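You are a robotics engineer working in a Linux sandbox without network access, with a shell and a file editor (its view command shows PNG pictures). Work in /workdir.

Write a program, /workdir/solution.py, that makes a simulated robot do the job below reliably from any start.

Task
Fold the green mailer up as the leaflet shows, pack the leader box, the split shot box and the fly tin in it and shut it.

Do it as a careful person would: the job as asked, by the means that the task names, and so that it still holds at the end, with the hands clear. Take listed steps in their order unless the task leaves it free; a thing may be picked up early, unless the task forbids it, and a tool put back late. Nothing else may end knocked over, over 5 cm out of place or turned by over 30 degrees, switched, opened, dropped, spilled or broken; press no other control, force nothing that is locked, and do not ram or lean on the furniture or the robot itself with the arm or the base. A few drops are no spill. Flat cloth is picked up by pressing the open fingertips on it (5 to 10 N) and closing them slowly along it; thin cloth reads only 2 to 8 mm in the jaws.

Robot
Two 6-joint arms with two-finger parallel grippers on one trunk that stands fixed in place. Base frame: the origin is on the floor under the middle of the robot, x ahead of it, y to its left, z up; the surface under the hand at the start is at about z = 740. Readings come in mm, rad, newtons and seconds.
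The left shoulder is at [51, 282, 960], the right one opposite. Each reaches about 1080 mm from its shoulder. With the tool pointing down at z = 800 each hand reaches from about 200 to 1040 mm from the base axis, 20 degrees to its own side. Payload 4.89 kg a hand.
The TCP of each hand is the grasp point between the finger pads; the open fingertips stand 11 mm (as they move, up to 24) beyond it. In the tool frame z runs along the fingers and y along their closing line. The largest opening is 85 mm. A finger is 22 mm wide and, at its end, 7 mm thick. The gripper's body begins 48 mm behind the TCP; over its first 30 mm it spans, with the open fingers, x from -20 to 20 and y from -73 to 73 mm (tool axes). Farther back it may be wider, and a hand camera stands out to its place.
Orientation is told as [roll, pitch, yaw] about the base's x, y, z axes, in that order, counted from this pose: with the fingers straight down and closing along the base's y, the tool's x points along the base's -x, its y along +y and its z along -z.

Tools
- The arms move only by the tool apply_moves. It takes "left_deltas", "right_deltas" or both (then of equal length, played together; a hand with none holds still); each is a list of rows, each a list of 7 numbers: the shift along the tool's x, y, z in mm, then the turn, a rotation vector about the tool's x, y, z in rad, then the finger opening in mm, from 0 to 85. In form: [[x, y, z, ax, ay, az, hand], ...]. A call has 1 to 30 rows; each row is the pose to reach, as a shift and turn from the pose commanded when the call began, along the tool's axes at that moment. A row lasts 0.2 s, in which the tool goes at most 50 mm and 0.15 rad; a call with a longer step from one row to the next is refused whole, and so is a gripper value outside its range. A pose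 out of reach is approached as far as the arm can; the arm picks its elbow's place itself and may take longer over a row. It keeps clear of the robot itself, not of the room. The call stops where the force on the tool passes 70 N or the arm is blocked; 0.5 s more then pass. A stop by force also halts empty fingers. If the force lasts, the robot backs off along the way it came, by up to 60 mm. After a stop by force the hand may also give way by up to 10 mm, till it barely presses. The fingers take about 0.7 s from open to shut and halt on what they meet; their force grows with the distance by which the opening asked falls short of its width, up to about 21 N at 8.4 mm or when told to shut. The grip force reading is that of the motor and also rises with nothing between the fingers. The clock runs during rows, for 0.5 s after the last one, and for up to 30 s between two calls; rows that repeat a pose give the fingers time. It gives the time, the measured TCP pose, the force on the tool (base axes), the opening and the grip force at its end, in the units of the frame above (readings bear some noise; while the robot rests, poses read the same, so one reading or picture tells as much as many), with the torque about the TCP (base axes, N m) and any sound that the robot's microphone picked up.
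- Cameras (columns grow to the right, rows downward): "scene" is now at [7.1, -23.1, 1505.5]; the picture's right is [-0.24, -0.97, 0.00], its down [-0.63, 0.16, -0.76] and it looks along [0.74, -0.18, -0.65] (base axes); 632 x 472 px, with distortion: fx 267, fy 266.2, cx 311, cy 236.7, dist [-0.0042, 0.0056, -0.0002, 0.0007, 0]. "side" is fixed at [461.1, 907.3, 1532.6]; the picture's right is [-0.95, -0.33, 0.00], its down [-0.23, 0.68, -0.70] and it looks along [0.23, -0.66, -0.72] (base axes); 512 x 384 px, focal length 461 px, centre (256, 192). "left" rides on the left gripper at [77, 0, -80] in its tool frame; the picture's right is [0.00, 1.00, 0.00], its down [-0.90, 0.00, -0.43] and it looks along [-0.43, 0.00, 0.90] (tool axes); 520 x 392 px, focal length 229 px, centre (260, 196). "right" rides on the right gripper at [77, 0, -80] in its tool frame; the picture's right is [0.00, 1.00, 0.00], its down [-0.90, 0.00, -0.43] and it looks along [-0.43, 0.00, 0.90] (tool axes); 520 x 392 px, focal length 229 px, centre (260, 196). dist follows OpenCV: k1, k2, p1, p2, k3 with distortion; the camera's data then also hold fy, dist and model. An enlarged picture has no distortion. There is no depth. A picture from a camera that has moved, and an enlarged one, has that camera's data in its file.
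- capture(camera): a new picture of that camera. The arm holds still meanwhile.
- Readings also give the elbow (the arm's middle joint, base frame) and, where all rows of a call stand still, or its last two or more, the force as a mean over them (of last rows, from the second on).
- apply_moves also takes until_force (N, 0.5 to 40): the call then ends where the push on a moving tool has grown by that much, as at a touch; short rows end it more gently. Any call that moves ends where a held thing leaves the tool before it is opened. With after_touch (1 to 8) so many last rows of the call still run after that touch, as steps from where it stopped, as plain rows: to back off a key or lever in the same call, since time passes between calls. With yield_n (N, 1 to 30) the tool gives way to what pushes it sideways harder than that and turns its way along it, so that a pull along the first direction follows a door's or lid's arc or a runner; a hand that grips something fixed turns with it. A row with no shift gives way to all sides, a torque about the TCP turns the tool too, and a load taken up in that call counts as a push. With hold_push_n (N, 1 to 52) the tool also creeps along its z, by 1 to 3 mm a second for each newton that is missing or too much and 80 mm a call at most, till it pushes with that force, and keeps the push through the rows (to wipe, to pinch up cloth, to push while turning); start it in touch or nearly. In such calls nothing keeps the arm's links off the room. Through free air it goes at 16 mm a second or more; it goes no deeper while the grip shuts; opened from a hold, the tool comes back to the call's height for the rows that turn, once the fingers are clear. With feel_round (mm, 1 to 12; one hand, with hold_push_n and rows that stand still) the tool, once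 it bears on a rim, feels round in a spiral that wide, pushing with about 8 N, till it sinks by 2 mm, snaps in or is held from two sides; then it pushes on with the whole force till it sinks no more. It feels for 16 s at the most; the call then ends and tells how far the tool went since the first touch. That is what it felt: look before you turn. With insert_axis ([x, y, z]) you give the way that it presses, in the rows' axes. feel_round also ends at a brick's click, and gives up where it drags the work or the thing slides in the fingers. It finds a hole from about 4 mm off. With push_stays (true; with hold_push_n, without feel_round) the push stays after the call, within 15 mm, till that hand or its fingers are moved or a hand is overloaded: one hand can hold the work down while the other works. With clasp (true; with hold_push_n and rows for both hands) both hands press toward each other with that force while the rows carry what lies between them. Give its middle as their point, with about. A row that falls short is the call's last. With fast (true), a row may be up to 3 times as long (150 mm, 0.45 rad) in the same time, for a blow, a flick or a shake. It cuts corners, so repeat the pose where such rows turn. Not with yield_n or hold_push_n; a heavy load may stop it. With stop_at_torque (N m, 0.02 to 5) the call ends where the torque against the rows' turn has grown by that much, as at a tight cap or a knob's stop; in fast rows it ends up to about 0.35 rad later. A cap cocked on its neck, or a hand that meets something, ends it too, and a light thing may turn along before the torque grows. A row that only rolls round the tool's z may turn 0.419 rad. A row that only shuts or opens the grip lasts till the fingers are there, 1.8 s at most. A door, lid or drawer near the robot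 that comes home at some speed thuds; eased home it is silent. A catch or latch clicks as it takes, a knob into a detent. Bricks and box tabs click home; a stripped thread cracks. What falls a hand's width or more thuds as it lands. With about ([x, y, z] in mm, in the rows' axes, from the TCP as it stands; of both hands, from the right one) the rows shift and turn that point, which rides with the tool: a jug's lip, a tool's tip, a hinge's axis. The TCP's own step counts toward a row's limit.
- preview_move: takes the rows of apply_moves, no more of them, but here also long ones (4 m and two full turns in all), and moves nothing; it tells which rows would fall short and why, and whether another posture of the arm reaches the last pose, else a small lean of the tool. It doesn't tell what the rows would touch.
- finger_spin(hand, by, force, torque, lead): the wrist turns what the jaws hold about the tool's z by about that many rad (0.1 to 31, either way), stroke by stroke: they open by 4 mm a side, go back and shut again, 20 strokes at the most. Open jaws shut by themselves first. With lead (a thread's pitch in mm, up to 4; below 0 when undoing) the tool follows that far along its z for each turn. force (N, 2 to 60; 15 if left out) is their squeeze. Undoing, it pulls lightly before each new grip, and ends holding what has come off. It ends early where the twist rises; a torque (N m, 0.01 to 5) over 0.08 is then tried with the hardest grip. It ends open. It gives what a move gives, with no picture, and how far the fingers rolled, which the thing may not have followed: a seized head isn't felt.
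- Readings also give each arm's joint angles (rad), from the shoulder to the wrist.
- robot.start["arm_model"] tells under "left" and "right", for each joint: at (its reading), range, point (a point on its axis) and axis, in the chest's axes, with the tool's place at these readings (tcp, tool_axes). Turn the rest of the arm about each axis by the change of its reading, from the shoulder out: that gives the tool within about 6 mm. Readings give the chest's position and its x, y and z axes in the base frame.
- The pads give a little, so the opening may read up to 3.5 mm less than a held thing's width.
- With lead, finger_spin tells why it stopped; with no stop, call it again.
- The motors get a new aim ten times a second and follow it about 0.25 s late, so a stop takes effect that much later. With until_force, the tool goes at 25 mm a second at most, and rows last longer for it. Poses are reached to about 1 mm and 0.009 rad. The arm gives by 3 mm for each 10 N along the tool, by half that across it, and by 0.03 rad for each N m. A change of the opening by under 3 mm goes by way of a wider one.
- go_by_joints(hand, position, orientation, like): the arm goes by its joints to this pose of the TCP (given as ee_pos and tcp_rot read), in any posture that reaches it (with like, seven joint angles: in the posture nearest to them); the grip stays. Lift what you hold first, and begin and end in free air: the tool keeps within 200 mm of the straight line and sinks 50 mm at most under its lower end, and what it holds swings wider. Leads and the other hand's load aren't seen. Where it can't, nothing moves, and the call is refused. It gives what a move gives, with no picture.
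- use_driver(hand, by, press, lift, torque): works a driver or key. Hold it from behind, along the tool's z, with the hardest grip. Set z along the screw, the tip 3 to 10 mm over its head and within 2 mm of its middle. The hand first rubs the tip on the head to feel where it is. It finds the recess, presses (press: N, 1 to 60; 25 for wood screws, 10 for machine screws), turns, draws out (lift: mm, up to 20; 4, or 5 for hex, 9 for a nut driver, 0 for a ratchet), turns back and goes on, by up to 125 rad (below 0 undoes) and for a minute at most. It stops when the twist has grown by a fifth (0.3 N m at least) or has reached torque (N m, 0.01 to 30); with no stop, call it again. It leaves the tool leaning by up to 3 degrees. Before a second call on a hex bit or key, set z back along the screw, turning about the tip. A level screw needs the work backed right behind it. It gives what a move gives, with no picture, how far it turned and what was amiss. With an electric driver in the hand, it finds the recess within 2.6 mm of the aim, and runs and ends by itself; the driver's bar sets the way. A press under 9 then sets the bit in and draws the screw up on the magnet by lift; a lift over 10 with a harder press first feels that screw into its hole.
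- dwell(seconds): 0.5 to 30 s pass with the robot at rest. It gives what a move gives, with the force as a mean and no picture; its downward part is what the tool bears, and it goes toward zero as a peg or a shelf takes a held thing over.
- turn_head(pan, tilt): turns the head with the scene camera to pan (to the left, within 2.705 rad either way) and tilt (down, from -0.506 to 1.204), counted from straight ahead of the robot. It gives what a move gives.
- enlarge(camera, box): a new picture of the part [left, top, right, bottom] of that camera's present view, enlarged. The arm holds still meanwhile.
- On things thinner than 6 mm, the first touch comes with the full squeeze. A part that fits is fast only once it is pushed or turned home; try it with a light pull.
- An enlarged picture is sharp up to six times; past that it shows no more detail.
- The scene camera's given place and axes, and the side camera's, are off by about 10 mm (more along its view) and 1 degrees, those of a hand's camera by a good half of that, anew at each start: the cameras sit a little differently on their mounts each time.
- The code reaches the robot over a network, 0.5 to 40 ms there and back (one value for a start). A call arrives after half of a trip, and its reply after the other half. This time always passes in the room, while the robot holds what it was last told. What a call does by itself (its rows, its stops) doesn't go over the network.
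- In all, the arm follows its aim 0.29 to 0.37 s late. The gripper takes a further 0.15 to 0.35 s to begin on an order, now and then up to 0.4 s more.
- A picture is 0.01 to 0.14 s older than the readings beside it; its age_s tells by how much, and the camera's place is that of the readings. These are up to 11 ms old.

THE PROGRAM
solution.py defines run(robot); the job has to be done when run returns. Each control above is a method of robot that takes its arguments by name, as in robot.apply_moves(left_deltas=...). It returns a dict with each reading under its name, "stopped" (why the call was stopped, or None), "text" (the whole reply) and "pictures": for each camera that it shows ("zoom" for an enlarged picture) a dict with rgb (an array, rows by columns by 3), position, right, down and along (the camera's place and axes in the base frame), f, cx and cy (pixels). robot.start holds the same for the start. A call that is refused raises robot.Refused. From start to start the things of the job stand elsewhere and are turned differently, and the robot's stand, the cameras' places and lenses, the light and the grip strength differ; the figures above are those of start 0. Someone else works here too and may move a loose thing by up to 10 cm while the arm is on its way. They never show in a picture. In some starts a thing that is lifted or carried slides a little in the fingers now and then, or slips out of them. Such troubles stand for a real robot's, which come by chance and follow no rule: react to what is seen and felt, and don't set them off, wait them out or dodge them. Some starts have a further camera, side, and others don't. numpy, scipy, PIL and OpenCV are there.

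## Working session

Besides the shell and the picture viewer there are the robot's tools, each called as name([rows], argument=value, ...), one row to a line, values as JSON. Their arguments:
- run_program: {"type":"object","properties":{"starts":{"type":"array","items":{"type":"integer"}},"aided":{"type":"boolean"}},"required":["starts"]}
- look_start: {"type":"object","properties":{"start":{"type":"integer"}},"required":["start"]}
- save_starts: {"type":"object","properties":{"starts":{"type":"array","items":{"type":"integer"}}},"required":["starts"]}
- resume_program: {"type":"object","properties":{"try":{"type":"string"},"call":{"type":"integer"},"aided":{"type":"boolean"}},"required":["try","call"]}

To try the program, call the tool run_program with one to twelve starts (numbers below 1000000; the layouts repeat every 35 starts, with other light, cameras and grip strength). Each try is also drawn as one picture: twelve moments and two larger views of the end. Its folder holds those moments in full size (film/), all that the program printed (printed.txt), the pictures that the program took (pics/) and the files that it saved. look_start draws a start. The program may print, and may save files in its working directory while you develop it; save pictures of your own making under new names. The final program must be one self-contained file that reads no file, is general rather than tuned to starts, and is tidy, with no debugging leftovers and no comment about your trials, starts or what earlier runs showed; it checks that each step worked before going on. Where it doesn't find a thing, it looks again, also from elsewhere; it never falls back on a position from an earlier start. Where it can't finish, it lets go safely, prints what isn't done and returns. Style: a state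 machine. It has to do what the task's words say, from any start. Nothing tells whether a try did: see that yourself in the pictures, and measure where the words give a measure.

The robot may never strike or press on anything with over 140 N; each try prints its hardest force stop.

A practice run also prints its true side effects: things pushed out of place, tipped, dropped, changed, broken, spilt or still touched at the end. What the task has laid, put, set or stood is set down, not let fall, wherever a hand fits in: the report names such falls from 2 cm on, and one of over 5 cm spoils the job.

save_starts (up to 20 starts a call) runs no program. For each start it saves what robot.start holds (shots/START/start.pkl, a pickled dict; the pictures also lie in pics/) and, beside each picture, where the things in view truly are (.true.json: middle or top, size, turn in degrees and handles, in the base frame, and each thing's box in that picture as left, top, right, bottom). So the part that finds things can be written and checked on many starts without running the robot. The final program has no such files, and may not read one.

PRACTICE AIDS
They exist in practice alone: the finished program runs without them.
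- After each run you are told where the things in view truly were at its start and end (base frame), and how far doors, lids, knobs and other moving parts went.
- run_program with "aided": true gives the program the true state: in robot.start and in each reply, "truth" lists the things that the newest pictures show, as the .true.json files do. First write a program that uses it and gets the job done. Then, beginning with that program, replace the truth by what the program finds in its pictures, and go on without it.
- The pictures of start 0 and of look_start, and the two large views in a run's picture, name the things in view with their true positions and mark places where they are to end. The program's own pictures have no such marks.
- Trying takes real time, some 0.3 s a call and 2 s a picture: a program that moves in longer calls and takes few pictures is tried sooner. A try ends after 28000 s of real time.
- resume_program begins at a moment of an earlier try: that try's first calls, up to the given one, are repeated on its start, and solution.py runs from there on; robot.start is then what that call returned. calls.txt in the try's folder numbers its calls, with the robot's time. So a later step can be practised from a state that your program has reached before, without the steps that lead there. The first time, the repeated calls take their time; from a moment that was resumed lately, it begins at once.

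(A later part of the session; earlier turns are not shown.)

```bash
cd /workdir && cat dev/p2_eyes.py
```

```text
# ---------------------------------------------------------------- pictures

CAMERAS = ("scene", "left", "right")


def sample(image, pixels):
    pixels = np.asarray(pixels, np.float32)
    return cv2.remap(image, pixels[..., 0], pixels[..., 1], cv2.INTER_LINEAR, borderMode=cv2.BORDER_REPLICATE)


def best_match(candidates):
    return max(candidates, key=lambda candidate: candidate[1])


def camera_frame(picture):
    return frame(np.column_stack([picture[key] for key in ("right", "down", "along")]), picture["position"])


def pinhole(pose, f, centre, points):
    local = carry(np.linalg.inv(pose), points)
    return centre + f * local[..., :2] / np.maximum(local[..., 2:], 1)


def tint(rgb):
    """Red and blue against green, as logarithms: much the same in light and in shade."""
    rgb = cv2.GaussianBlur(rgb.astype(np.float32), (0, 0), 0.7) + 4
    return np.log(rgb[..., [0, 2]] / rgb[..., 1:2])


class View:
    """A picture, with its colours told relative to that of the table."""

    def __init__(self, camera, picture, wood, mounts):
        self.camera, self.mounts = camera, mounts
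        self.given = camera_frame(picture)
        self.f, self.centre = picture["f"], vec(picture["cx"], picture["cy"]) - 0.5
        self.size = vec(*picture["rgb"].shape[1::-1])
        self.levels = np.log(np.float32(picture["rgb"]) + 30)
        self.light = np.log(picture["rgb"].mean(axis=2, dtype=np.float32) + 4)
        self.tint = tint(picture["rgb"]) - np.float32(wood)
        self.green = np.clip(self.tint @ np.float32([-2.2, -1.2]), 0, 1)

    @property
    def pose(self):
        return self.given @ self.mounts[self.camera]

    def project(self, points):
        return pinhole(self.pose, self.f, self.centre, points)

    def shows(self, pixels, margin=0):
        return ((pixels >= margin) & (pixels <= self.size - 1 - margin)).all(axis=-1)


class Eyes:
    """Takes enlarged pictures and keeps what is learnt about the cameras."""

    def __init__(self, robot, hands):
        self.robot, self.hands = robot, hands
        self.lenses = dict(robot.start["pictures"])
        self.seats = {hand: np.linalg.inv(hands.tool(hand)) @ camera_frame(self.lenses[hand]) for hand in HANDS}
        self.mounts = {camera: np.eye(4) for camera in CAMERAS}
        self.wood = {}
        self.bare_table = Chart((600, -500), (1000, 300), 10).points().reshape(-1, 3)

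    def turn_head(self, pan, tilt):
        self.hands.note(self.robot.turn_head(pan=pan, tilt=tilt))
        self.lenses["scene"] = self.robot.capture(camera="scene")["pictures"]["scene"]

    def view(self, camera, points):
        """A view that just takes in the points."""
        lens = self.lenses[camera]
        pose = self.hands.tool(camera) @ self.seats[camera] if camera in HANDS else camera_frame(lens)
        pixels = pinhole(pose @ self.mounts[camera], lens["f"], vec(lens["cx"], lens["cy"]), points)
        size = vec(*lens["rgb"].shape[1::-1])
        low = np.clip(pixels.min(axis=0), 0, size - 40)
        high = np.clip(pixels.max(axis=0), low + 40, size)
        picture = self.robot.enlarge(camera=camera, box=[int(value) for value in (*low, *high)])["pictures"]["zoom"]
        if camera not in self.wood:
            plain = View(camera, picture, (0, 0), self.mounts)
            pixels = plain.project(self.bare_table)
            self.wood[camera] = np.median(sample(plain.tint, pixels[None, plain.shows(pixels)])[0], axis=0)
        return View(camera, picture, self.wood[camera], self.mounts)


class Chart:
    """A grid on the table; its rows run along x and its columns along y."""

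    def __init__(self, low, high, cell):
        self.low, self.cell = vec(*low), cell
        self.x, self.y = np.meshgrid(*(np.arange(a, b, cell) for a, b in zip(low, high)), indexing="ij")

    def points(self, height=0.0):
        return np.dstack([self.x, self.y, np.full(self.x.shape, TABLE_Z + height)])

    def pixels(self, view, height=0.0):
        return view.project(self.points(height))

    def cells(self, points):
        return ((np.asarray(points)[..., :2] - self.low) / self.cell)[..., ::-1]

    def cover(self, polygons):
        return filled(self.x.shape, [self.cells(polygon) for polygon in polygons])

    def distance(self, mask):
        return self.cell * cv2.distanceTransform(np.uint8(~mask), cv2.DIST_L2, 5)

    def away_from(self, point):
        return np.hypot(self.x - point[0], self.y - point[1])


TABLE = Chart((300, -860), (1200, 700), 4.0)


def filled(shape, polygons):
    mask = np.zeros(shape, np.uint8)
    for polygon in polygons:
        cv2.fillPoly(mask, [np.int32(np.clip(polygon, -1e4, 1e4) * 16)], 1, shift=4)
    return mask > 0


def patches(mask, least):
    """The connected patches of a mask with at least so many cells, the largest first."""
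    count, labels, stats, _ = cv2.connectedComponentsWithStats(np.uint8(mask))
    areas = stats[:, cv2.CC_STAT_AREA]
    return [labels == i for i in sorted(range(1, count), key=lambda i: -areas[i]) if areas[i] >= least]


def find_table(view):
    """The x of the table's near edge and the y of its right end."""
    light = cv2.blur(sample(view.light, TABLE.pixels(view)), (2, 2))
    x, y = TABLE.x[:, 0], TABLE.y[0]
    rise = np.median((np.roll(light, -2, 0) - np.roll(light, 2, 0))[:, abs(y) < 450], axis=1)
    edge = x[np.argmax(np.convolve(rise, np.ones(4), "same") * (x > 330) * (x < 750))]
    rise = np.median((np.roll(light, -2, 1) - np.roll(light, 2, 1))[x > edge + 100], axis=0)
    return edge, y[np.argmax(np.convolve(rise, np.ones(4), "same") * (y > -830) * (y < -450))]


def find_clutter(view):
    """Where the table is hidden by something, going by its colour and by dark marks."""
    pixels = TABLE.pixels(view)
    light = sample(view.light, pixels)
    marked = cv2.morphologyEx(light, cv2.MORPH_BLACKHAT, np.ones((7, 7), np.uint8)) > 0.22
    return marked | (np.linalg.norm(sample(view.tint, pixels) - np.float32([0.03, -0.07]), axis=2) > 0.21)


# ---------------------------------------------------------------- seeing the mailer

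def build_rim():
    """Points round every panel: its number, the point, the way out and whether the card is cut there."""
    rows = []
    for number, panel in enumerate(PANELS.values()):
        for a, b in zip(panel.outline, np.roll(panel.outline, -1, axis=0)):
            count = int(np.linalg.norm(b - a) / 7.5)
            out = unit((b - a)[::-1] * (1, -1))
            if within(panel.outline, ((a + b) / 2 + out / 2)[None])[0]:
                out = -out
            rows += [(number, *(a + (b - a) * (i + 0.5) / count), CARD / 2, *out, 0) for i in range(count)]
    rows = np.array(rows)
    joined = np.any([within(panel.outline, rows[:, 1:3] + rows[:, 4:6]) for panel in PANELS.values()], axis=0)
    return rows[:, 0].astype(int), rows[:, 1:4], rows[:, 4:7], ~joined


RIM_PANEL, RIM_POINT, RIM_OUT, RIM_CUT = build_rim()


class Mailer:
    """Where the mailer lies and how far each of its creases is folded."""

    def __init__(self, x, y, yaw, angles):
        self.x, self.y, self.yaw = x, y, yaw
        self.angles = {name: angles.get(name, 0.0) for name in PANELS if name != "base"}
        self.place = table_frame(x, y, yaw)
        self.frames = self.place @ np.array(list(panel_frames(angles).values()))

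    def bent(self, changes):
        return Mailer(self.x, self.y, self.yaw, {**self.angles, **changes})

    def moved(self, dx, dy, dyaw):
        return Mailer(self.x + dx, self.y + dy, self.yaw + dyaw, self.angles)

    def outlines(self):
        return [carry(f, np.insert(panel.outline, 2, CARD / 2, axis=1)) for f, panel in zip(self.frames, PANELS.values())]

    def rim(self, which, points):
        frames = self.frames[RIM_PANEL[which]]
        return np.einsum("nij,nj->ni", frames[:, :3, :3], points) + frames[:, :3, 3]

    def depth(self, eye, points):
        """How far behind each point the ray from the eye first meets the card."""
        distance = np.linalg.norm(points - eye, axis=1)
        first = np.full(len(points), np.inf)
        for inverse, panel in zip(np.linalg.inv(self.frames), PANELS.values()):
            start, ray = carry(inverse, eye), (points - eye) @ inverse[:3, :3].T
            t = (CARD / 2 - start[2]) / (ray[:, 2] + 1e-9)
            hit = (t > 0) & within(panel.outline, start + t[:, None] * ray)
            first[hit] = np.minimum(first, (t - 1) * distance)[hit]
        return first

    def edges(self, view):
        """The rim points at which green should be seen to end, their pixels and a millimetre outward in pixels."""
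        eye, every = view.pose[:3, 3], np.arange(len(RIM_POINT))
        rotations = self.frames[RIM_PANEL, :3, :3]
        sight = np.einsum("nij,ni->nj", rotations, eye - self.rim(every, RIM_POINT))
        distance = np.linalg.norm(sight, axis=1, keepdims=True)
        sight /= distance
        face = np.sign(sight[:, 2:])
        facing = (sight * RIM_OUT).sum(axis=1, keepdims=True)
        across = RIM_OUT * abs(sight[:, 2:]) - face * facing * Z
        across /= np.linalg.norm(across, axis=1, keepdims=True) + 1e-9
        flat = RIM_POINT + face * CARD / 2 * Z
        points, beyond = self.rim(every, flat), self.rim(every, flat + 4.5 * across)
        pixels = view.project(points)
        seen = (self.depth(eye, self.rim(every, flat - 2 * across)) > -1) & (abs(sight[:, 2]) > 0.12) & view.shows(pixels, 8)
        behind = self.depth(eye, beyond)
        seen &= np.isinf(behind) | (RIM_CUT & (facing[:, 0] > 0.4) & (behind > -5))
        return every[seen], flat[seen], pixels[seen], (view.project(beyond) - pixels)[seen] / 4.5


def edge_search(view, pixels, outward, reach):
    """How far outward from each pixel the green ends, and how clearly."""
    offsets = np.arange(-reach - 1.5, reach + 1.51, 0.25)
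    green = sample(view.green, pixels[:, None] + offsets[:, None] * outward[:, None])
    drop, offsets = green[:, :-12] - green[:, 12:], offsets[6:-6]
    best = np.argmax(cv2.blur(drop, (7, 1)) * (1 - 0.5 * (offsets / reach) ** 2), axis=1)
    return offsets[best], drop[np.arange(len(best)), best]


def support(mailer, views):
    """For every edge point that should be seen, whether it is."""
    found = [[False]]
    for view in views:
        which, _, pixels, outward = mailer.edges(view)
        if len(which):
            found.append(edge_search(view, pixels, outward, 1.5)[1] > 0.3)
    return np.concatenate(found)


def fit_edges(mailer, views, reaches, creases=(), cameras=()):
    """Fits the mailer's place, the named creases and the named cameras' mounts to the edges in the views."""
    mounts = views[0].mounts
    first = dict(mounts)
    spread = np.concatenate([(1, 30, 30, 10), np.full(len(creases), 6), np.tile((6, 6, 6, 0.7, 0.7, 0.7), len(cameras))])

    def apply(change):
        for camera, six in zip(cameras, change[4 + len(creases):].reshape(-1, 6)):
            mounts[camera] = first[camera] @ frame(cv2.Rodrigues(np.radians(six[3:]))[0], six[:3])
        angles = {name: mailer.angles[name] + by for name, by in zip(creases, change[4:])}
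        return Mailer(mailer.x + change[1], mailer.y + change[2], mailer.yaw + change[3], {**mailer.angles, **angles})

    def misses(change):
        model = apply(change)
        return np.concatenate([((view.project(model.rim(which, flat)) - found) * across).sum(axis=1) + change[0]
                               for view, which, flat, found, across in matches])

    change = np.zeros(len(spread))
    for reach in reaches:
        model, matches = apply(change), []
        for view in views:
            which, flat, pixels, outward = model.edges(view)
            if len(which):
                offset, clarity = edge_search(view, pixels, outward, reach)
                along = view.project(model.rim(which, flat + np.cross(RIM_OUT[which], Z))) - pixels
                across = along[:, ::-1] * (1, -1)
                across /= (across * outward).sum(axis=1, keepdims=True)
                clear = clarity > 0.3
                matches.append((view, which[clear], flat[clear], (pixels + offset[:, None] * outward)[clear], across[clear]))
        if not matches:
            break
        miss = misses(change)
        slopes = np.column_stack([(misses(change + 0.05 * one) - miss) / 0.05 for one in np.eye(len(change))])
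        step = np.zeros(len(change))
        for scale in np.geomspace(reach, max(0.8, reach / 5), 4):
            weighted = slopes.T * 0.3 / (1 + ((miss + slopes @ step) / scale) ** 2) ** 2
            step = -np.linalg.solve(weighted @ slopes + np.diag(spread ** -2.0), weighted @ miss + change / spread ** 2)
        change = change + step
    return apply(change)


def silhouette(mailer, view, shrink=3):
    return filled(view.green[::shrink, ::shrink].shape, [view.project(outline) / shrink for outline in mailer.outlines()])


def overlap(a, b):
    return (a & b).sum() / max(1, (a | b).sum())


def likeness(mailer, views):
    """How well the mailer's edges and its silhouette match the views."""
    cover = np.mean([overlap(silhouette(mailer, view), view.green[::3, ::3] > 0.5) for view in views])
    return cover + (support(mailer, views) - 0.5).sum() / 500


def follow(guesses, views, creases):
    """The first guess, fitted; or a clearly better match from another guess or with the named creases less folded."""
    def refit(mailer):
        return fit_edges(fit_edges(mailer, views, (12, 8)), views, (8, 5, 3, 2), list(mailer.angles))

    def best(mailers):
        return max(mailers, key=lambda mailer: likeness(mailer, views))

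    fits = list(map(refit, guesses))
    expected = fits[0]
    for name in creases:
        shortfalls = steps(max(guess.angles[name] for guess in guesses), -15, 7)
        fits = [refit(best([fit] + [fit.bent({name: angle}) for angle in shortfalls])) for fit in fits]
    return best(fits) if likeness(best(fits), views) > likeness(expected, views) + 0.055 else expected


def locate_mailer(view, angles):
    """Searches the whole view for a mailer folded so. Gives it and how well it matches."""
    def on_table(mask):
        ray = view.pose[:3, :3] @ vec(*(np.argwhere(mask).mean(axis=0)[::-1] - view.centre), view.f)
        return (view.pose[:3, 3] + ray * (TABLE_Z - view.pose[2, 3]) / ray[2])[:2]

    best = None, 0.0
    green = cv2.morphologyEx(np.uint8(cv2.blur(view.green, (3, 3)) > 0.55), cv2.MORPH_OPEN, np.ones((3, 3), np.uint8))
    for patch in patches(green, 400)[:3]:
        middle = on_table(patch)
        for yaw in range(-270, 90, 6):
            mailer = Mailer(*middle, yaw, angles)
            shape = silhouette(mailer, view, 1)
            if shape.any():
                mailer = mailer.moved(*(middle - on_table(shape)), 0)
                best = best_match([best, (mailer, overlap(silhouette(mailer, view, 1), patch))])
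    return best


# ---------------------------------------------------------------- seeing the things

def thing_outline(name, lying):
    thing = THINGS[name]
    ring = np.column_stack(cos_sin(np.arange(0, 360, 15)))
    if thing.length > thing.width:
        ring /= abs(ring).max(axis=1, keepdims=True)
    return carry(lying, np.insert(ring * (thing.length / 2, thing.width / 2), 2, thing.height, axis=1))


def thing_colour(view, name):
    red, blue = view.tint[..., 0], view.tint[..., 1]
    if name == "leader box":
        return (red > 0.17) & (red + 0.3 * blue > 0.12)
    if name == "split shot box":
        return (blue > 0.42) & (red < -0.22)
    return (red < -0.07) & (blue > 0.09) & (blue < 0.38) & (red > -0.33)


def grain(image):
    """The squared slope of an image as complex numbers, alike for a rise and a fall across the same line."""
    along_x, along_y = np.gradient(np.atleast_3d(cv2.GaussianBlur(np.float32(image), (0, 0), 1.0)), axis=(0, 1))
    return ((along_x + 1j * along_y) ** 2).sum(axis=2)


def find_thing(view, name, chart, floor=0.0):
    """The frame of a thing on the chart and how well the outline and the colour of its top match there."""
    def matching(image, stencil):
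        return cv2.filter2D(np.float32(image), -1, np.float32(stencil), borderType=cv2.BORDER_CONSTANT)

    thing = THINGS[name]
    pixels = chart.pixels(view, floor + thing.height)
    edges = grain(sample(view.levels, pixels))
    edges *= view.shows(pixels) / (abs(edges) + 0.0012)
    colour = sample(np.float32(thing_colour(view, name)), pixels) * view.shows(pixels)
    reach = chart.cell * (55 // chart.cell)
    patch, best = Chart((-reach, -reach), (reach + 0.1, reach + 0.1), chart.cell), (None, 0.0)
    for yaw in range(0, 180, 2 if thing.length > thing.width else 180):
        c, s = cos_sin(yaw)
        u, v = c * patch.x + s * patch.y, c * patch.y - s * patch.x
        inward = (np.minimum(thing.length / 2 - abs(u), thing.width / 2 - abs(v)) if thing.length > thing.width
                  else thing.width / 2 - np.hypot(u, v))
        top = np.clip(inward / chart.cell + 0.5, 0, 1)
        outline = grain(top)
        outline /= abs(outline).sum()
        match = (matching(edges.real, outline.real) + matching(edges.imag, outline.imag)
                 + 0.5 * matching(colour, top / top.sum() - (1 - top) / (1 - top).sum()))
        cell = np.argmax(match)
        if match.flat[cell] > best[1]:
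            best = table_frame(chart.x.flat[cell], chart.y.flat[cell], yaw), match.flat[cell]
    return best
```

```bash
cd /workdir && cat dev/p3_bench.py; ls runs/042_start80
```

```text
# ---------------------------------------------------------------- room on the table

SHOULDERS = {"left": vec(60, 420), "right": vec(60, -420)}
REACH = 890.0
BLANK_MIDDLE = vec(0, 40, 0)
WORK_HALF_WIDTH = 280.0
SQUARE = -90.0

# Inner corners of the blank's outline, each with the outward directions of its two edges; opposite ones cage it.
Nook = namedtuple("Nook", "corner normals")
CAGES = [(Nook(vec(-s * 141, -52.7), np.array([(-s, 0), (0, -1)])), Nook(vec(s * u, v), np.array([(s, 0), (s * du, dv)])))[::order]
         for s in (-1, 1) for order in (-1, 1) for u, v, du, dv in ((141, 52.7, 0, 1), (87.1, 207.5, 0.34, 0.94))]


def nearer_hand(point):
    return "left" if point[1] > 0 else "right"


def roll_of(pose):
    """How far a hand is turned from having its camera toward the robot."""
    return np.degrees(np.arctan2(-pose.axes[1, 0], -pose.axes[0, 0]))


def hand_balls(pose):
    """Middles and radii of balls that together enclose a hand."""
    half = pose.gap / 2
    balls = np.array([(0, half + 1, 8, 10), (0, half + 3, 28, 12), (0, half + 18, 55, 18), (0, 50, 88, 25),
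                      (0, 0, 110, 45), (0, 0, 170, 45), (0, 0, 230, 55), (80, 0, 125, 30), (-40, 0, 125, 25)])
    balls = np.vstack([balls * (1, side, -1, 1) for side in (-1, 1)])
    return pose.tip + balls[:, :3] @ pose.axes.T, balls[:, 3]


def station_of(mailer):
    """The x and y of the blank's middle, and its yaw."""
    return vec(*carry(mailer.place, BLANK_MIDDLE)[:2], SQUARE + wrapped(mailer.yaw - SQUARE))


def travel_of(change):
    """About how far the blank's rim goes between two stations."""
    return np.linalg.norm(change * (1, 1, 4))


def blank_points(stations, points):
    """Points of the flat blank at each station."""
    c, s = cos_sin(stations[:, 2:])
    u, v = (np.reshape(points, (-1, 3)) - BLANK_MIDDLE).T[:2]
    return stations[:, None, :2] + np.dstack([c * u - s * v, s * u + c * v])


def nook_tips(stations, nook, play):
    """Where shut upright fingertips stand in a nook at each station."""
    c, s = cos_sin(stations[:, 2:])
    u, v = nook.normals.T
    normals = np.dstack([c * u - s * v, s * u + c * v])
    offsets = np.linalg.solve(normals, abs(normals) @ [[PAD_HALF_WIDTH], [PAD_THICKNESS]] + play)
    return blank_points(stations, (*nook.corner, 0))[:, 0] + offsets[..., 0]


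class Bench:
    """The table as surveyed: its near edge, its right end and the room left by what is not part of the job."""

    def __init__(self, view, mailer, things):
        self.edge, self.end = find_table(view)
        top = (TABLE.x > self.edge + 20) & (TABLE.y > self.end + 20)
        top &= TABLE.distance(TABLE.cover(mailer.outlines())) > 10
        top &= TABLE.distance(TABLE.cover([thing_outline(*thing) for thing in things.items()])) > 35
        self.room = TABLE.distance(np.any([TABLE.y < self.end] + patches(find_clutter(view) & top, 120), axis=0))
        self.bare = TABLE.points()[top & (self.room > 20)][::7]

    def room_at(self, points):
        return sample(self.room, TABLE.cells(points))

    def crowding(self, stations, margin):
        return lack(self.room_at(blank_points(stations, RIM_POINT[RIM_CUT][::3])).min(axis=1), margin)

    def workplace(self):
        """The station at which to fold: square to the robot, on the table, with room for both arms."""
        grid = Chart((self.edge + 120, -150), (800, 100), 5)
        x, y = grid.x.ravel(), grid.y.ravel()
        stations = np.column_stack([x, y, np.full(len(x), SQUARE)])
        cost = (self.crowding(stations, 35) ** 2 + 0.2 * abs(x - 670) + 1.5 * lack(x, self.edge + 150)
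                + 0.3 * abs(y) + 3 * lack(y, self.end + 580))
        return stations[np.argmin(cost)]

    def slide_path(self, mailer, goal, things):
        """The stations that take the blank to a spot where it can be turned, and on to the goal."""
        def by_way_of(spot):
            corners = [start, vec(*spot, start[2]), vec(*spot, goal[2]), goal]
            return np.vstack([np.linspace(a, b, int(np.ceil(travel_of(b - a) / 20)), endpoint=False)
                              for a, b in zip(corners, corners[1:])] + [goal])

        def cost(stations):
            rim = blank_points(stations, RIM_POINT[RIM_CUT][::3])
            met = sum(np.linalg.norm(rim - lying[:2, 3], axis=2).min() < 65 for lying in things.values())
            strain = lack(np.max([self.leeway(cage, stations) for cage in CAGES], axis=0), 20)
            overhang = lack(rim[..., 0].min(), self.edge - 25)
            return (self.crowding(stations, 30) ** 2 + strain ** 2 + 2).sum() + 3 * overhang + 30 * met

        start = station_of(mailer)
        spots = Chart((self.edge + 150, -220), (765, 120), 20)
        return min(map(by_way_of, [start[:2], goal[:2], *zip(spots.x.ravel(), spots.y.ravel())]), key=cost)

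    def leeway(self, cage, stations):
        """By how much, at each station, both fingertips of a cage are within reach, on the table and uncrossed."""
        left, right = tips = [nook_tips(stations, nook, 10) for nook in cage]
        return np.min([left[:, 1] - right[:, 1] - 30, left[:, 0] - self.edge + 15, right[:, 0] - self.edge + 15]
                      + [REACH + 20 - np.linalg.norm(tip - SHOULDERS[hand], axis=1) for hand, tip in zip(HANDS, tips)], axis=0)

    def stroke(self, stations):
        """The cage in which the hands can follow the stations farthest, and these stations."""
        def extent(cage):
            leeway = self.leeway(cage, stations)
            return np.cumprod(leeway > 0).sum(), leeway.min()

        cage = max(CAGES, key=extent)
        return cage, stations[:extent(cage)[0]]

    @staticmethod
    def needed_room(stations):
        """How far each spot is from the room needed to slide the blank so and to fold it at the end."""
        swept = TABLE.cover([outline for panel in PANELS.values()
                             for outline in blank_points(stations, np.insert(panel.outline, 2, 0, axis=1))])
        return np.minimum(TABLE.distance(swept) - 20, abs(TABLE.y - stations[-1, 1]) - WORK_HALF_WIDTH).astype(np.float32)

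    def parking_spot(self, name, things, stations):
        """A free place near a thing that is in the way."""
        now = things[name][:2, 3]
        hand = nearer_hand(now)
        faults = [lack(self.needed_room(stations), 60), lack(self.room, 90), lack(TABLE.x, self.edge + 90),
                  lack(TABLE.y, self.end + 200), lack(REACH, TABLE.away_from(SHOULDERS[hand]))]
        faults += [lack(TABLE.away_from(lying[:2, 3]), 115) for other, lying in things.items() if other != name]
        best = np.argmin(TABLE.away_from(now) + sum(fault * (5 + fault) for fault in faults))
        return table_frame(TABLE.x.flat[best], TABLE.y.flat[best], SQUARE)

    def in_the_way(self, things, stations):
        needed = self.needed_room(stations)
        return [name for name, lying in things.items() if sample(needed, TABLE.cells(thing_outline(name, lying)[None])).min() < 0]

    def awkwardness(self, hand, pose, obstacles):
        """How badly a pose at the table suits: too near something, too far out, or leaning away from the robot."""
        middles, radii = hand_balls(pose)
        gaps = np.minimum(np.linalg.norm(middles[:, None] - obstacles, axis=2).min(axis=1), self.room_at(middles[None])[0])
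        wrist = (pose.tip - 260 * pose.axes[:, 2])[:2]
        return (lack((gaps - radii).min(), 15) ** 2 + 3 * lack(wrist[1], self.end + 170) + lack(125, abs(roll_of(pose))) ** 2
                + 3 * lack(REACH, np.linalg.norm(wrist - SHOULDERS[hand])) + 0.5 * np.linalg.norm(wrist - SHOULDERS[hand] / 3))
calls.txt
film
film.png
job0.pkl
job112.pkl
job127.pkl
job142.pkl
job160.pkl
job17.pkl
job172.pkl
job195.pkl
job21.pkl
job214.pkl
job226.pkl
job247.pkl
job263.pkl
job280.pkl
job29.pkl
job296.pkl
job309.pkl
job322.pkl
job33.pkl
job341.pkl
job360.pkl
job53.pkl
job57.pkl
job6.pkl
job73.pkl
job97.pkl
log.txt
pics
printed.txt
solution.py
v001.pkl
v002.pkl
v003.pkl
v004.pkl
v005.pkl
v006.pkl
v007.pkl
v008.pkl
v009.pkl
v010.pkl
v011.pkl
v012.pkl
v013.pkl
v014.pkl
v015.pkl
v016.pkl
v017.pkl
v018.pkl
v019.pkl
v020.pkl
v021.pkl
v022.pkl
v023.pkl
v024.pkl
v025.pkl
v026.pkl
v027.pkl
v028.pkl
v029.pkl
v030.pkl
v031.pkl
v032.pkl
v033.pkl
v034.pkl
v035.pkl
v036.pkl
v037.pkl
v038.pkl
v039.pkl
v040.pkl
v041.pkl
v042.pkl
v043.pkl
v044.pkl
v045.pkl
v046.pkl
v047.pkl
v048.pkl
v049.pkl
v050.pkl
v051.pkl
v052.pkl
v053.pkl
v054.pkl
v055.pkl
v056.pkl
v057.pkl
v058.pkl
v059.pkl
v060.pkl
v061.pkl
v062.pkl
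v063.pkl
v064.pkl
v065.pkl
v066.pkl
v067.pkl
v068.pkl
v069.pkl
v070.pkl
v071.pkl
v072.pkl
v073.pkl
v074.pkl
v075.pkl
v076.pkl
v077.pkl
v078.pkl
```

```bash
cd /workdir && sed -n '/== pack the leader/,$p' runs/042_start80/log.txt | cut -c1-190 | grep -v "^ [0-9]* t[0-9]* [LR][^ ]* |  *$" | head -120
```

```text
== pack the leader box call 247
>>  close lea 160 1 [ 0.5  0.9 -1. ]
>>  close lea 70 0 [ 0.5  0.9 -1. ]
 253 t592 R(355,-93,9.8)g51 | lea=(483,-359,752,26,0)
 254 t593 R(356,-92,32.3)g51 | lea=(483,-360,775,26,0)
 255 t595 R(248,-40,104.6)g51 | lea=(532,-250,847,2,17)
 256 t597 R(28,-5,103.6)g51 | lea=(28,-2,106,2,17)
 257 t600 R(46,-2,20.3)g51 | lea=(45,1,23,2,17)
 258 t601 R(45,-1,18.0)g58 | lea=(48,1,11,2,0)
 260 t607 L(-181,-68,238.1)g85 R(179,-70,242.0)g85 | 
>>  saw 0.92 [562.  -2. -88.] [-0.7  0.5 -0.1]
>>  inside lea [47.  -0.4 90.3]
== pack the fly tin call 263
>>  close fly 160 7 [-0.2 -1.  -0. ]
>>  close fly 70 1 [ 0.  0. -0.]
 269 t618 L(-342,-19,6.4)g52 | fly=(536,340,752,-171,0)
 270 t619 L(-343,-19,29.1)g52 | fly=(536,341,775,-171,0)
 271 t621 L(-249,-40,100.1)g52 | fly=(519,244,845,171,17)
 272 t624 L(-29,7,102.9)g52 | fly=(-28,11,108,171,17)
 273 t626 L(-47,13,44.8)g41 | fly=(-49,13,12,172,0) stopped in row 8 (left hand): HELD
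 274 t627 L(-49,15,20.1)g44 fL(3,1,6) R(179,-69,240.0)g85 | fly=(-63,9,12,178,0)
 277 t634 L(-180,-70,240.2)g85 R(179,-69,240.1)g85 | 
>>  saw 0.92 [562.  -1. -88.] [-0.5  0.7  0.2]
>>  inside fly [-63.8   8.9  88.3]
== pack the split shot box call 280
>>  close spl 160 6 [ 5.5  1.4 -1. ]
>>  close spl 70 5 [0.5 0.9 1. ]
 286 t646 R(468,20,9.8)g40 | spl=(598,-467,750,31,0)
 287 t647 R(467,20,31.6)g40 | spl=(598,-467,772,31,0)
 288 t650 R(246,-39,100.6)g40 | spl=(532,-249,840,1,17)
 289 t652 R(-22,-18,101.5)g40 | spl=(-21,-15,101,1,17)
 290 t655 R(-3,-13,19.0)g40 | spl=(-3,-9,19,1,17)
 291 t657 R(-3,-12,18.1)g46 | spl=(-1,-9,11,2,0)
 293 t662 L(-179,-69,240.8)g85 R(181,-68,239.8)g85 | 
>>  saw 0.92 [562.  -1. -88.] [-0.5  0.6  0.2]
>>  inside spl [-1.3 -9.  90.3]
== fold the right lid wing call 296
 298 t668 L(-101,-15,63.5)g54 fL(-1,-2,27) | 
 300 t679 R(50,39,113.7)g0 | lid=-3 llw=-1 rlw=163
 301 t688 | M=(563,-2,-88,0)
 302 t692 R(219,-50,129.7)g0 | B=88 rlw=97
 303 t693 L(-102,-16,66.5)g50 |  stopped in row 4 (left hand): HELD
 304 t695 L(-102,-16,75.2)g50 R(219,-52,130.4)g0 | 
 306 t699 L(-182,-70,240.9)g85 R(181,-73,240.4)g85 | 
>>  saw 0.92 [563.  -1. -88.] [-0.8  0.2 -0.3] B=88 lid=-2 rlw=95
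== fold the left lid wing call 309
 311 t704 R(100,-18,64.1)g54 fR(1,-4,28) | 
 313 t714 L(-53,34,115.4)g0 | llw=164
 314 t723 | llw=162
 315 t727 L(-220,-50,130.4)g0 | B=91 llw=96
 316 t728 R(101,-18,68.4)g50 | lid=-1 stopped in row 4 (right hand): HELD
 317 t729 L(-221,-51,130.2)g0 R(100,-19,76.0)g50 | 
 319 t733 L(-180,-72,240.5)g85 R(179,-72,239.8)g85 | 
>>  saw 0.93 [564.  -1. -88.] [-0.7 -0.3 -0.1] llw=96
== fold the tuck flap call 322
 324 t738 R(100,-16,63.9)g54 fR(3,-3,30) | 
 327 t745 L(-11,47,200.7)g3 fL(-0,0,2) | lid=1
 328 t749 L(-11,19,173.2)g3 fL(-0,-1,4) | B=89 M=(565,-2,-88,0) T=78 lid=-1 spl=(-2,-7,11,2,0)
 329 t754 | 
 330 t756 L(-10,14,150.5)g50 fL(0,-1,3) | T=70 lid=4
 331 t760 L(-10,0,139.5)g50 fL(-1,-2,6) | T=115
 332 t766 | 
 333 t769 L(-10,10,218.5)g50 | T=68 lid=2
 335 t773 R(100,-17,67.5)g50 |  stopped in row 4 (right hand): HELD
 336 t775 L(-180,-72,240.7)g85 R(102,-17,75.2)g50 | 
 338 t778 L(-180,-72,240.8)g85 R(181,-72,238.0)g85 | 
>>  saw 0.88 [565.  -1. -88.] [-0.5  0.1 -0.2] T=70
== shut the lid call 341
 343 t783 R(101,-17,63.8)g54 fR(3,-4,29) | 
 345 t789 L(-10,48,153.9)g56 fL(1,-1,3) | T=109
 346 t796 L(-10,-22,73.8)g47 fL(-0,-2,4) | F=84 lid=71 lwt=91 spl=(-1,-9,11,2,0)
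 347 t798 L(-11,-33,79.3)g53 fL(0,2,1) | T=100
 348 t800 L(-11,-41,82.2)g67 fL(-1,3,3) | 
 349 t803 L(-11,-39,71.3)g71 fL(-6,9,22) | T=98 lid=78
 350 t816 fL(1,2,4) | T=88 fly=(-58,11,12,180,0) lid=91 llw=133
 352 t820 L(-180,-72,238.6)g85 | B=91
 353 t822 R(101,-18,68.0)g50 |  stopped in row 4 (right hand): HELD
 354 t822 L(-181,-69,239.4)g85 R(101,-17,75.6)g50 | 
 356 t829 | 
 357 t831 L(-181,-69,239.4)g85 R(181,-70,239.4)g85 | liw=88
>>  saw 0.88 [565.  -0. -88.] [-0.3 -0.2  0.1] lid=91 T=88
== take the hands away call 360
 361 t836 L(-344,-74,412.1)g85 R(337,-100,410.2)g85 | 
>> END 835.5
```

```bash
cd /workdir && for d in runs/042_* runs/041_*; do echo "## $d"; grep -E ">>  inside" $d/log.txt | tr '\n' ' '; echo; grep -oE "(fly|lea|spl)=\([^)]*\)" $d/log.txt | awk -F= '{a[$1]=$2} END{for(k in a) printf "%s=%s ",k,a[k]; print ""}'; done
```

```text
## runs/042_start102
>>  inside lea [50.1  2.3 90.1] >>  inside fly [-49.4  17.7  88.1] >>  inside spl [-1.3 -9.  90.1] 
spl=(-1,-8,11,2,0) lea=(52,4,11,2,0) fly=(-51,21,12,-88,0) 
## runs/042_start37
>>  inside lea [47.2  3.8 91.3] >>  inside fly [-50.4  14.4  87.3] >>  inside spl [  1.5 -10.1  91.3] 
spl=(2,-10,11,4,0) lea=(48,4,11,4,0) fly=(-51,18,12,0,0) 
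## runs/042_start73
>>  inside lea [49.   4.3 90.4] >>  inside fly [-50.1  15.7  90.4] >>  inside spl [-0.9 -8.  90.4] 
spl=(0,-8,11,-180,0) lea=(49,5,11,0,0) fly=(-50,17,12,-64,0) 
## runs/042_start75
>>  inside lea [48.   2.7 90.8] >>  inside fly [-51.2  17.3  90.8] >>  inside spl [ -1.9  -9.  -91.3] 
spl=(-1,-8,11,-2,0) lea=(48,4,11,0,0) fly=(-50,18,12,167,0) 
## runs/042_start77
>>  inside lea [ 48.9   4.  -89.7] >>  inside fly [-50.6  13.9  92.4] >>  inside spl [ -0.7  -8.  -89.6] 
spl=(0,-8,11,178,0) lea=(49,5,11,-2,0) fly=(-52,15,12,40,0) 
## runs/042_start79
>>  inside lea [47.   5.1 90.1] >>  inside fly [-53.  17.  90.] >>  inside spl [-1. -9. 92.] 
spl=(-1,-8,11,-179,0) lea=(47,7,11,-179,0) fly=(-52,17,12,116,0) 
## runs/042_start80
>>  inside lea [47.  -0.4 90.3] >>  inside fly [-63.8   8.9  88.3] >>  inside spl [-1.3 -9.  90.3] 
spl=(-1,-9,11,2,0) lea=(48,1,11,2,0) fly=(-58,11,12,180,0) 
## runs/042_start84
>>  inside lea [ 48.9   2.4 -90.3] >>  inside fly [-50.5  17.5  91.7] >>  inside spl [-0.8 -7.  91.7] 
spl=(0,-7,11,-1,0) lea=(49,4,11,-2,0) fly=(-51,19,12,151,0) 
## runs/042_start87
>>  inside lea [48.1  1.5 90.2] >>  inside fly [-49.5  17.6  88.1] >>  inside spl [-1.3 -9.  90.1] 
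spl=(-1,-8,11,2,0) lea=(49,3,11,-178,0) fly=(-53,19,12,171,0) 
## runs/042_start89
>>  inside lea [47.3  2.7 89.9] >>  inside fly [-52.   15.7  85.9] >>  inside spl [ -0.7 -10.   91.9] 
spl=(-1,-9,11,-175,0) lea=(48,3,11,-176,0) fly=(-54,17,12,171,0) 
## runs/041_start37

spl=(834,-323,748,2,0) lea=(713,-408,748,-128,0) fly=(644,175,749,17,0) 
## runs/041_start48
>>  inside lea [47.4  4.6 91.9] >>  inside fly [-52.   15.8  85.9] >>  inside spl [-1.6 -7.9 89.9] 
spl=(-2,-8,11,-176,0) lea=(48,5,11,5,0) fly=(-52,17,12,-140,0) 
## runs/041_start53
>>  inside lea [47.1  3.1 90.9] >>  inside fly [-51.7  17.9  89. ] >>  inside spl [-0.2 -9.  88.9] 
spl=(1,-9,11,0,0) lea=(48,4,11,-178,0) fly=(-50,18,12,-52,0) 
## runs/041_start65
>>  inside lea [50.   1.3 91.2] >>  inside fly [-51.7  17.8  89.1] >>  inside spl [ -1.1 -10.   89.1] 
spl=(-6,-10,11,3,0) lea=(39,4,11,-177,0) fly=(-54,20,12,-5,0) 
## runs/041_start70
>>  inside lea [48.3  2.8 90.1] >>  inside fly [-50.9  18.4  86.2] >>  inside spl [-0.6 -9.  90.1] 
spl=(0,-8,11,-177,0) lea=(51,5,12,-176,0) fly=(-49,20,12,-95,0) 
## runs/041_start81
>>  inside lea [48.1  2.1 89.8] >>  inside fly [-52.4  18.   87.9] >>  inside spl [  0.6 -10.   89.8] 
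spl=(1,-9,11,-178,0) lea=(49,2,11,-178,0) fly=(-51,18,12,-42,0) 
```

```bash
cd /workdir && cat runs/042_start80/printed.txt | tail -5; echo ---89; sed -n '/== pack the split/,/== fold the right lid/p' runs/042_start89/log.txt | cut -c1-170; echo ---102; grep -B8 -A6 "FAIL" runs/042_start102/log.txt | cut -c1-230; echo ---79; grep -B12 -A8 "FAIL" runs/042_start79/log.txt | cut -c1-230
```

```text
The mailer is folded, packed and shut.
---89
== pack the split shot box call 301
 302 t673 R(402,-61,102.0)g66 | 
>>  close spl 160 5 [-5. -1.  0.]
 304 t678 R(397,-61,36.9)g66 | 
>>  close spl 70 4 [-1.  0.  0.]
 306 t681 R(398,-66,37.1)g66 | 
 307 t683 R(398,-65,7.5)g40 | spl=(660,-400,751,180,0)
 308 t684 R(398,-65,30.5)g40 | spl=(660,-400,774,180,0)
 309 t687 R(250,-38,99.0)g28 | spl=(658,-306,748,-170,0) stopped in row 6 (right hand): HELD
 310 t688 L(-179,-69,240.4)g85 R(250,-38,99.1)g28 | 
>> FAIL pack the split shot box : the split shot box is not in the fingers
 311 t691 L(-179,-70,240.4)g85 R(230,-58,239.5)g40 | 
 312 t694 L(-180,-70,240.3)g85 R(180,-68,239.8)g85 | 
>>  saw 0.92 [699.   2. -86.] [-0.2  1.1  0.2]
== pack the split shot box call 315
 316 t697 R(398,-66,103.6)g67 | 
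>>  close spl 160 98 [-5.6 -3.1  0. ]
 318 t702 R(300,-58,103.5)g67 | 
>>  close spl 160 3 [-6.1  0.1  0. ]
 320 t707 R(304,-58,38.5)g67 | 
>>  close spl 70 5 [-1.   0.2  0. ]
 322 t710 R(304,-63,38.4)g67 | 
 323 t712 R(305,-63,8.4)g40 | spl=(658,-306,750,-170,0)
 324 t713 R(305,-64,32.2)g40 | spl=(657,-306,774,-170,0)
 325 t715 R(249,-38,100.8)g40 | spl=(679,-249,843,-176,17)
 326 t718 R(-22,-18,101.8)g40 | spl=(-23,-15,104,-176,17)
 327 t720 R(-2,-12,18.1)g40 | spl=(-3,-8,20,-176,17)
 328 t721 R(-2,-12,16.9)g46 | fly=(-54,17,12,171,0) spl=(-1,-9,11,-175,0)
 329 t724 R(-25,-19,104.5)g46 | 
 330 t727 L(-180,-70,240.2)g85 R(181,-68,240.2)g85 | 
>>  saw 0.92 [698.   2. -86.] [-0.3  1.1  0.3]
>>  inside spl [ -0.7 -10.   91.9]
== fold the right lid wing call 333
---102
== survey the table call 32
 35 t57 L(-379,101,409.4)g85 R(240,-185,407.9)g85 | 
>>  survey [552. -54. -65.] [10.   2.  -0.1] l[ 9.4 -6.3  1. ] f[9.1 4.2 0. ] s[ 7. -6. -2.] goal [659. -35.] 10
== slide the blank into place call 36
 37 t65 L(-156,80,99.1)g0 R(177,-78,100.9)g0 | 
 38 t66 L(-156,80,12.0)g0 R(174,-77,9.4)g0 | 
 39 t68 L(-156,80,0.1)g0 fL(-1,-0,5) R(176,-77,0.2)g0 fR(-2,-3,6) | 
 40 t73 L(-149,72,-0.0)g0 R(148,-64,0.1)g0 fR(1,-1,3) | M=(575,-36,-89,0) stopped in row 25 (right hand): the force on the tool passed its limit at 70 N (the readings are from after the stop)
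>> FAIL slide the blank into place : a hand was held up on its way
 41 t78 L(-147,64,239.5)g12 R(155,-58,240.2)g12 | M=(574,-31,-91,0) heard: thud
== survey the table call 41
 44 t82 L(-365,-102,413.9)g85 R(311,-92,410.8)g85 | 
>>  survey [580. -40. -91.] [ 8.5  6.2 -0.2] l[ 9.4 -6.3  1. ] f[9.1 4.2 0. ] s[ 7. -6. -2.] goal [659. -35.] 4
== slide the blank into place call 45
 46 t91 L(-156,-72,99.9)g0 R(172,84,100.7)g0 | 
---79
 58 t104 R(67,49,204.1)g85 | 
 60 t107 R(109,-3,182.4)g85 | 
 62 t110 R(1,-79,180.2)g85 | 
 64 t113 R(-23,34,216.5)g85 | 
 66 t116 L(-319,-159,407.5)g85 R(365,-149,409.7)g85 | 
== check where the blank lies call 66
 67 t119 L(-181,-71,240.5)g85 R(182,-71,239.4)g85 | 
>>  saw 0.91 [637.  21. -91.] [-0.4  0.2  0.1]
== raise the front wall call 70
 71 t124 L(-24,-131,7.3)g0 R(-10,20,17.9)g70 | 
 72 t126 R(-11,19,7.0)g74 fR(3,-5,33) | 
 73 t128 L(-26,-127,0.3)g0 fL(1,-1,2) fR(0,-2,12) | M=(640,20,-91,0) stopped in row 5 (right hand): the force on the tool passed its limit at 70 N (the readings are from after the stop)
>> FAIL raise the front wall : a hand was held up on its way
 74 t134 L(-26,-123,239.0)g12 R(-12,50,238.9)g85 | 
== check where the blank lies call 74
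 75 t137 L(-179,-74,240.3)g85 R(179,-71,240.1)g85 | 
>>  saw 0.91 [640.  20. -91.] [-0.5  0.4  0.1]
== raise the front wall call 78
 79 t142 L(-24,-130,8.4)g0 R(-12,20,18.1)g70 | 
 80 t144 R(-11,20,6.8)g74 fR(1,-6,32) | 
 81 t146 L(-24,-125,0.2)g0 fL(-1,-9,3) | 
```

```bash
cd /workdir && echo ---75; sed -n '/== crease the top of the left/,/== pack the leader/p' runs/042_start75/log.txt | cut -c1-150| grep -v "| *$"; echo ---84; sed -n '/== lock the left/,/== pack the leader/p' runs/042_start84/log.txt | cut -c1-150 | grep -v "g[0-9]* | *$"
```

```text
---75
== crease the top of the left side call 212
 215 t499 L(-102,-8,67.7)g0 fL(-4,-1,0) | B=85 lfe=98 liw=29 low=91 lwt=8
 216 t503 L(-94,-8,67.0)g0 fL(-3,-3,19) | lfe=117 liw=16 lwt=83
 217 t512 | lfe=115
 218 t514 L(-110,-9,136.2)g0 | liw=25 lwt=48
 221 t521 L(-180,-69,240.7)g85 R(181,-70,239.7)g85 | lfe=91 low=52
>>  saw 0.92 [651.   1. -90.] [0.3 1.2 0.1] low=52 lwt=50
== lock the left side call 224
 227 t529 L(-150,2,61.5)g60 | liw=28 lwt=54
 228 t533 L(-79,3,46.5)g39 fL(-3,2,2) | M=(651,1,-90,0) lbe=100 lfe=100 liw=49 low=91 lwt=80
 229 t534 L(-84,2,39.1)g36 fR(-0,-1,3) | lbe=90 lfe=90 low=88 lwt=91 stopped in row 5 (left hand): HELD
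 230 t536 L(-82,-1,20.5)g36 fL(-1,1,3) R(34,4,3.7)g0 fR(1,-2,32) | lbe=93 liw=58 low=90 lwt=93
 231 t540 | lfe=93
 232 t543 L(-95,-1,25.5)g10 fL(3,-1,-11) | lbe=90 lfe=90 liw=111 lwt=69
 237 t553 L(-96,-10,85.9)g0 | liw=109
 240 t558 L(-95,-9,85.9)g0 | M=(653,1,-90,0)
 242 t562 R(36,4,11.9)g0 | lbe=87 lfe=88
 243 t566 L(-179,-74,242.3)g85 R(182,-69,239.4)g85 | liw=64 low=52 lwt=51
>>  saw 0.92 [655.   1. -91.] [-0.1  2.3 -0.4] lwt=88/51 lbe=85
>> FAIL lock the left side : the left outer wall stays at 51 degrees
>>  saw 0.91 [655.   1. -91.] [-0.2  2.2 -0.4]
== lock the left side call 251
 255 t582 L(-80,1,49.0)g40 | lbe=91 lfe=91 liw=69 low=90 lwt=58
 256 t585 L(-82,2,19.9)g36 | liw=83 lwt=70
 258 t592 L(-95,2,25.7)g10 fL(-0,1,-12) | liw=110
 259 t593 L(-95,2,26.0)g10 fL(-3,2,-11) fR(5,-3,32) | M=(654,2,-91,2)
 260 t595 L(-95,2,21.1)g9 fL(-5,1,-4) | M=(654,3,-91,0)
 262 t600 L(-95,-1,84.2)g24 | liw=106 lwt=74
 264 t605 L(-94,-8,65.5)g0 fL(-1,-4,21) | liw=88 lwt=92 heard: click
 267 t611 L(-218,-49,131.4)g0 | lbe=89
 269 t616 L(-179,-71,239.9)g85 R(183,-70,238.2)g85 | lfe=89
>>  saw 0.91 [656.   3. -91.] [0.4 1.7 0.2] low=88 lwt=93 liw=87 lbe=89
== pack the leader box call 272
---84
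== lock the left side call 227
 229 t526 R(34,4,3.7)g0 fR(1,-4,29) | 
 230 t528 L(-152,-1,61.1)g60 | liw=25 lwt=54
 231 t532 L(-80,-1,47.1)g40 fR(1,0,3) | lbe=92 lfe=93 liw=40 low=90 lwt=86 stopped in row 15 (left hand): HELD
 232 t534 L(-80,1,48.9)g40 fL(-0,-2,1) R(34,5,3.6)g0 fR(4,-5,32) | lbe=90 lfe=90
 233 t535 L(-82,1,20.8)g36 fL(-5,-0,7) | lbe=92 lfe=92 liw=56 lwt=94
 234 t540 | 
 235 t542 L(-95,2,23.5)g9 fL(2,4,-12) | lbe=90 lfe=90 liw=110 lwt=70
 236 t543 L(-95,2,23.5)g9 fL(1,2,-12) | 
 237 t544 L(-95,1,22.0)g9 fL(-4,-0,3) | 
 238 t547 | 
 241 t555 L(-95,-6,67.7)g0 fL(-4,-8,28) | 
 242 t557 fR(-0,-2,33) | M=(619,-6,-91,0)
>>  saw 0.91 [619.  -6. -91.] [ 0.3  0.9 -0.2] low=88 lwt=93/70 liw=87/109
>> FAIL lock the left side : the tab has not clicked into its slot
>>  saw 0.92 [619.  -6. -91.] [ 0.4  1.1 -0.1]
== lock the left side call 254
 256 t576 R(34,2,3.5)g0 fR(5,-11,33) | 
 258 t581 L(-80,0,48.1)g40 | liw=68 lwt=59
 259 t583 L(-82,1,20.0)g36 fL(-3,-1,3) | liw=82 lwt=71
 260 t588 | 
 261 t590 L(-95,-0,23.7)g9 fL(-0,2,-9) | liw=111 lwt=69
 262 t591 L(-95,-0,25.8)g9 fL(-4,1,-12) fR(4,-6,32) | 
 263 t592 L(-95,-0,23.4)g9 fL(-4,1,4) | 
 264 t595 | 
 265 t598 L(-95,-2,83.8)g24 | M=(621,-6,-91,0) liw=109
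 267 t604 L(-95,-9,67.6)g0 fL(1,-7,26) fR(3,-2,30) | 
 268 t605 | 
>>  saw 0.92 [622.  -6. -91.] [0.2 1.  0.1]
>> FAIL lock the left side : the tab has not clicked into its slot
>>  saw 0.91 [622.  -6. -91.] [0.2 1.  0.1]
== lock the left side call 280
 282 t626 R(36,3,3.5)g0 fR(7,-9,32) | 
 284 t631 L(-80,0,48.2)g40 | liw=69 lwt=59
 285 t634 L(-82,1,19.5)g36 fL(-3,1,3) | lbe=92 lfe=92 liw=84 lwt=68
 286 t638 | 
 287 t640 L(-95,-1,24.8)g9 fL(-4,0,-8) | M=(623,-5,-91,0) lbe=90 lfe=90 liw=110 lwt=70
 288 t642 L(-95,-1,24.9)g9 fL(-5,2,-6) | 
 289 t644 L(-95,-1,24.9)g9 fL(-6,-5,13) fR(4,-4,32) | 
 290 t646 | 
 291 t650 L(-94,-1,84.6)g24 | liw=106 lwt=74
 293 t655 L(-94,-10,65.6)g0 fL(1,-7,22) | liw=87 lwt=92 heard: click
 294 t656 | 
>>  saw 0.92 [625.  -5. -92.] [0.2 1.  0.1]
== pack the leader box call 301
```

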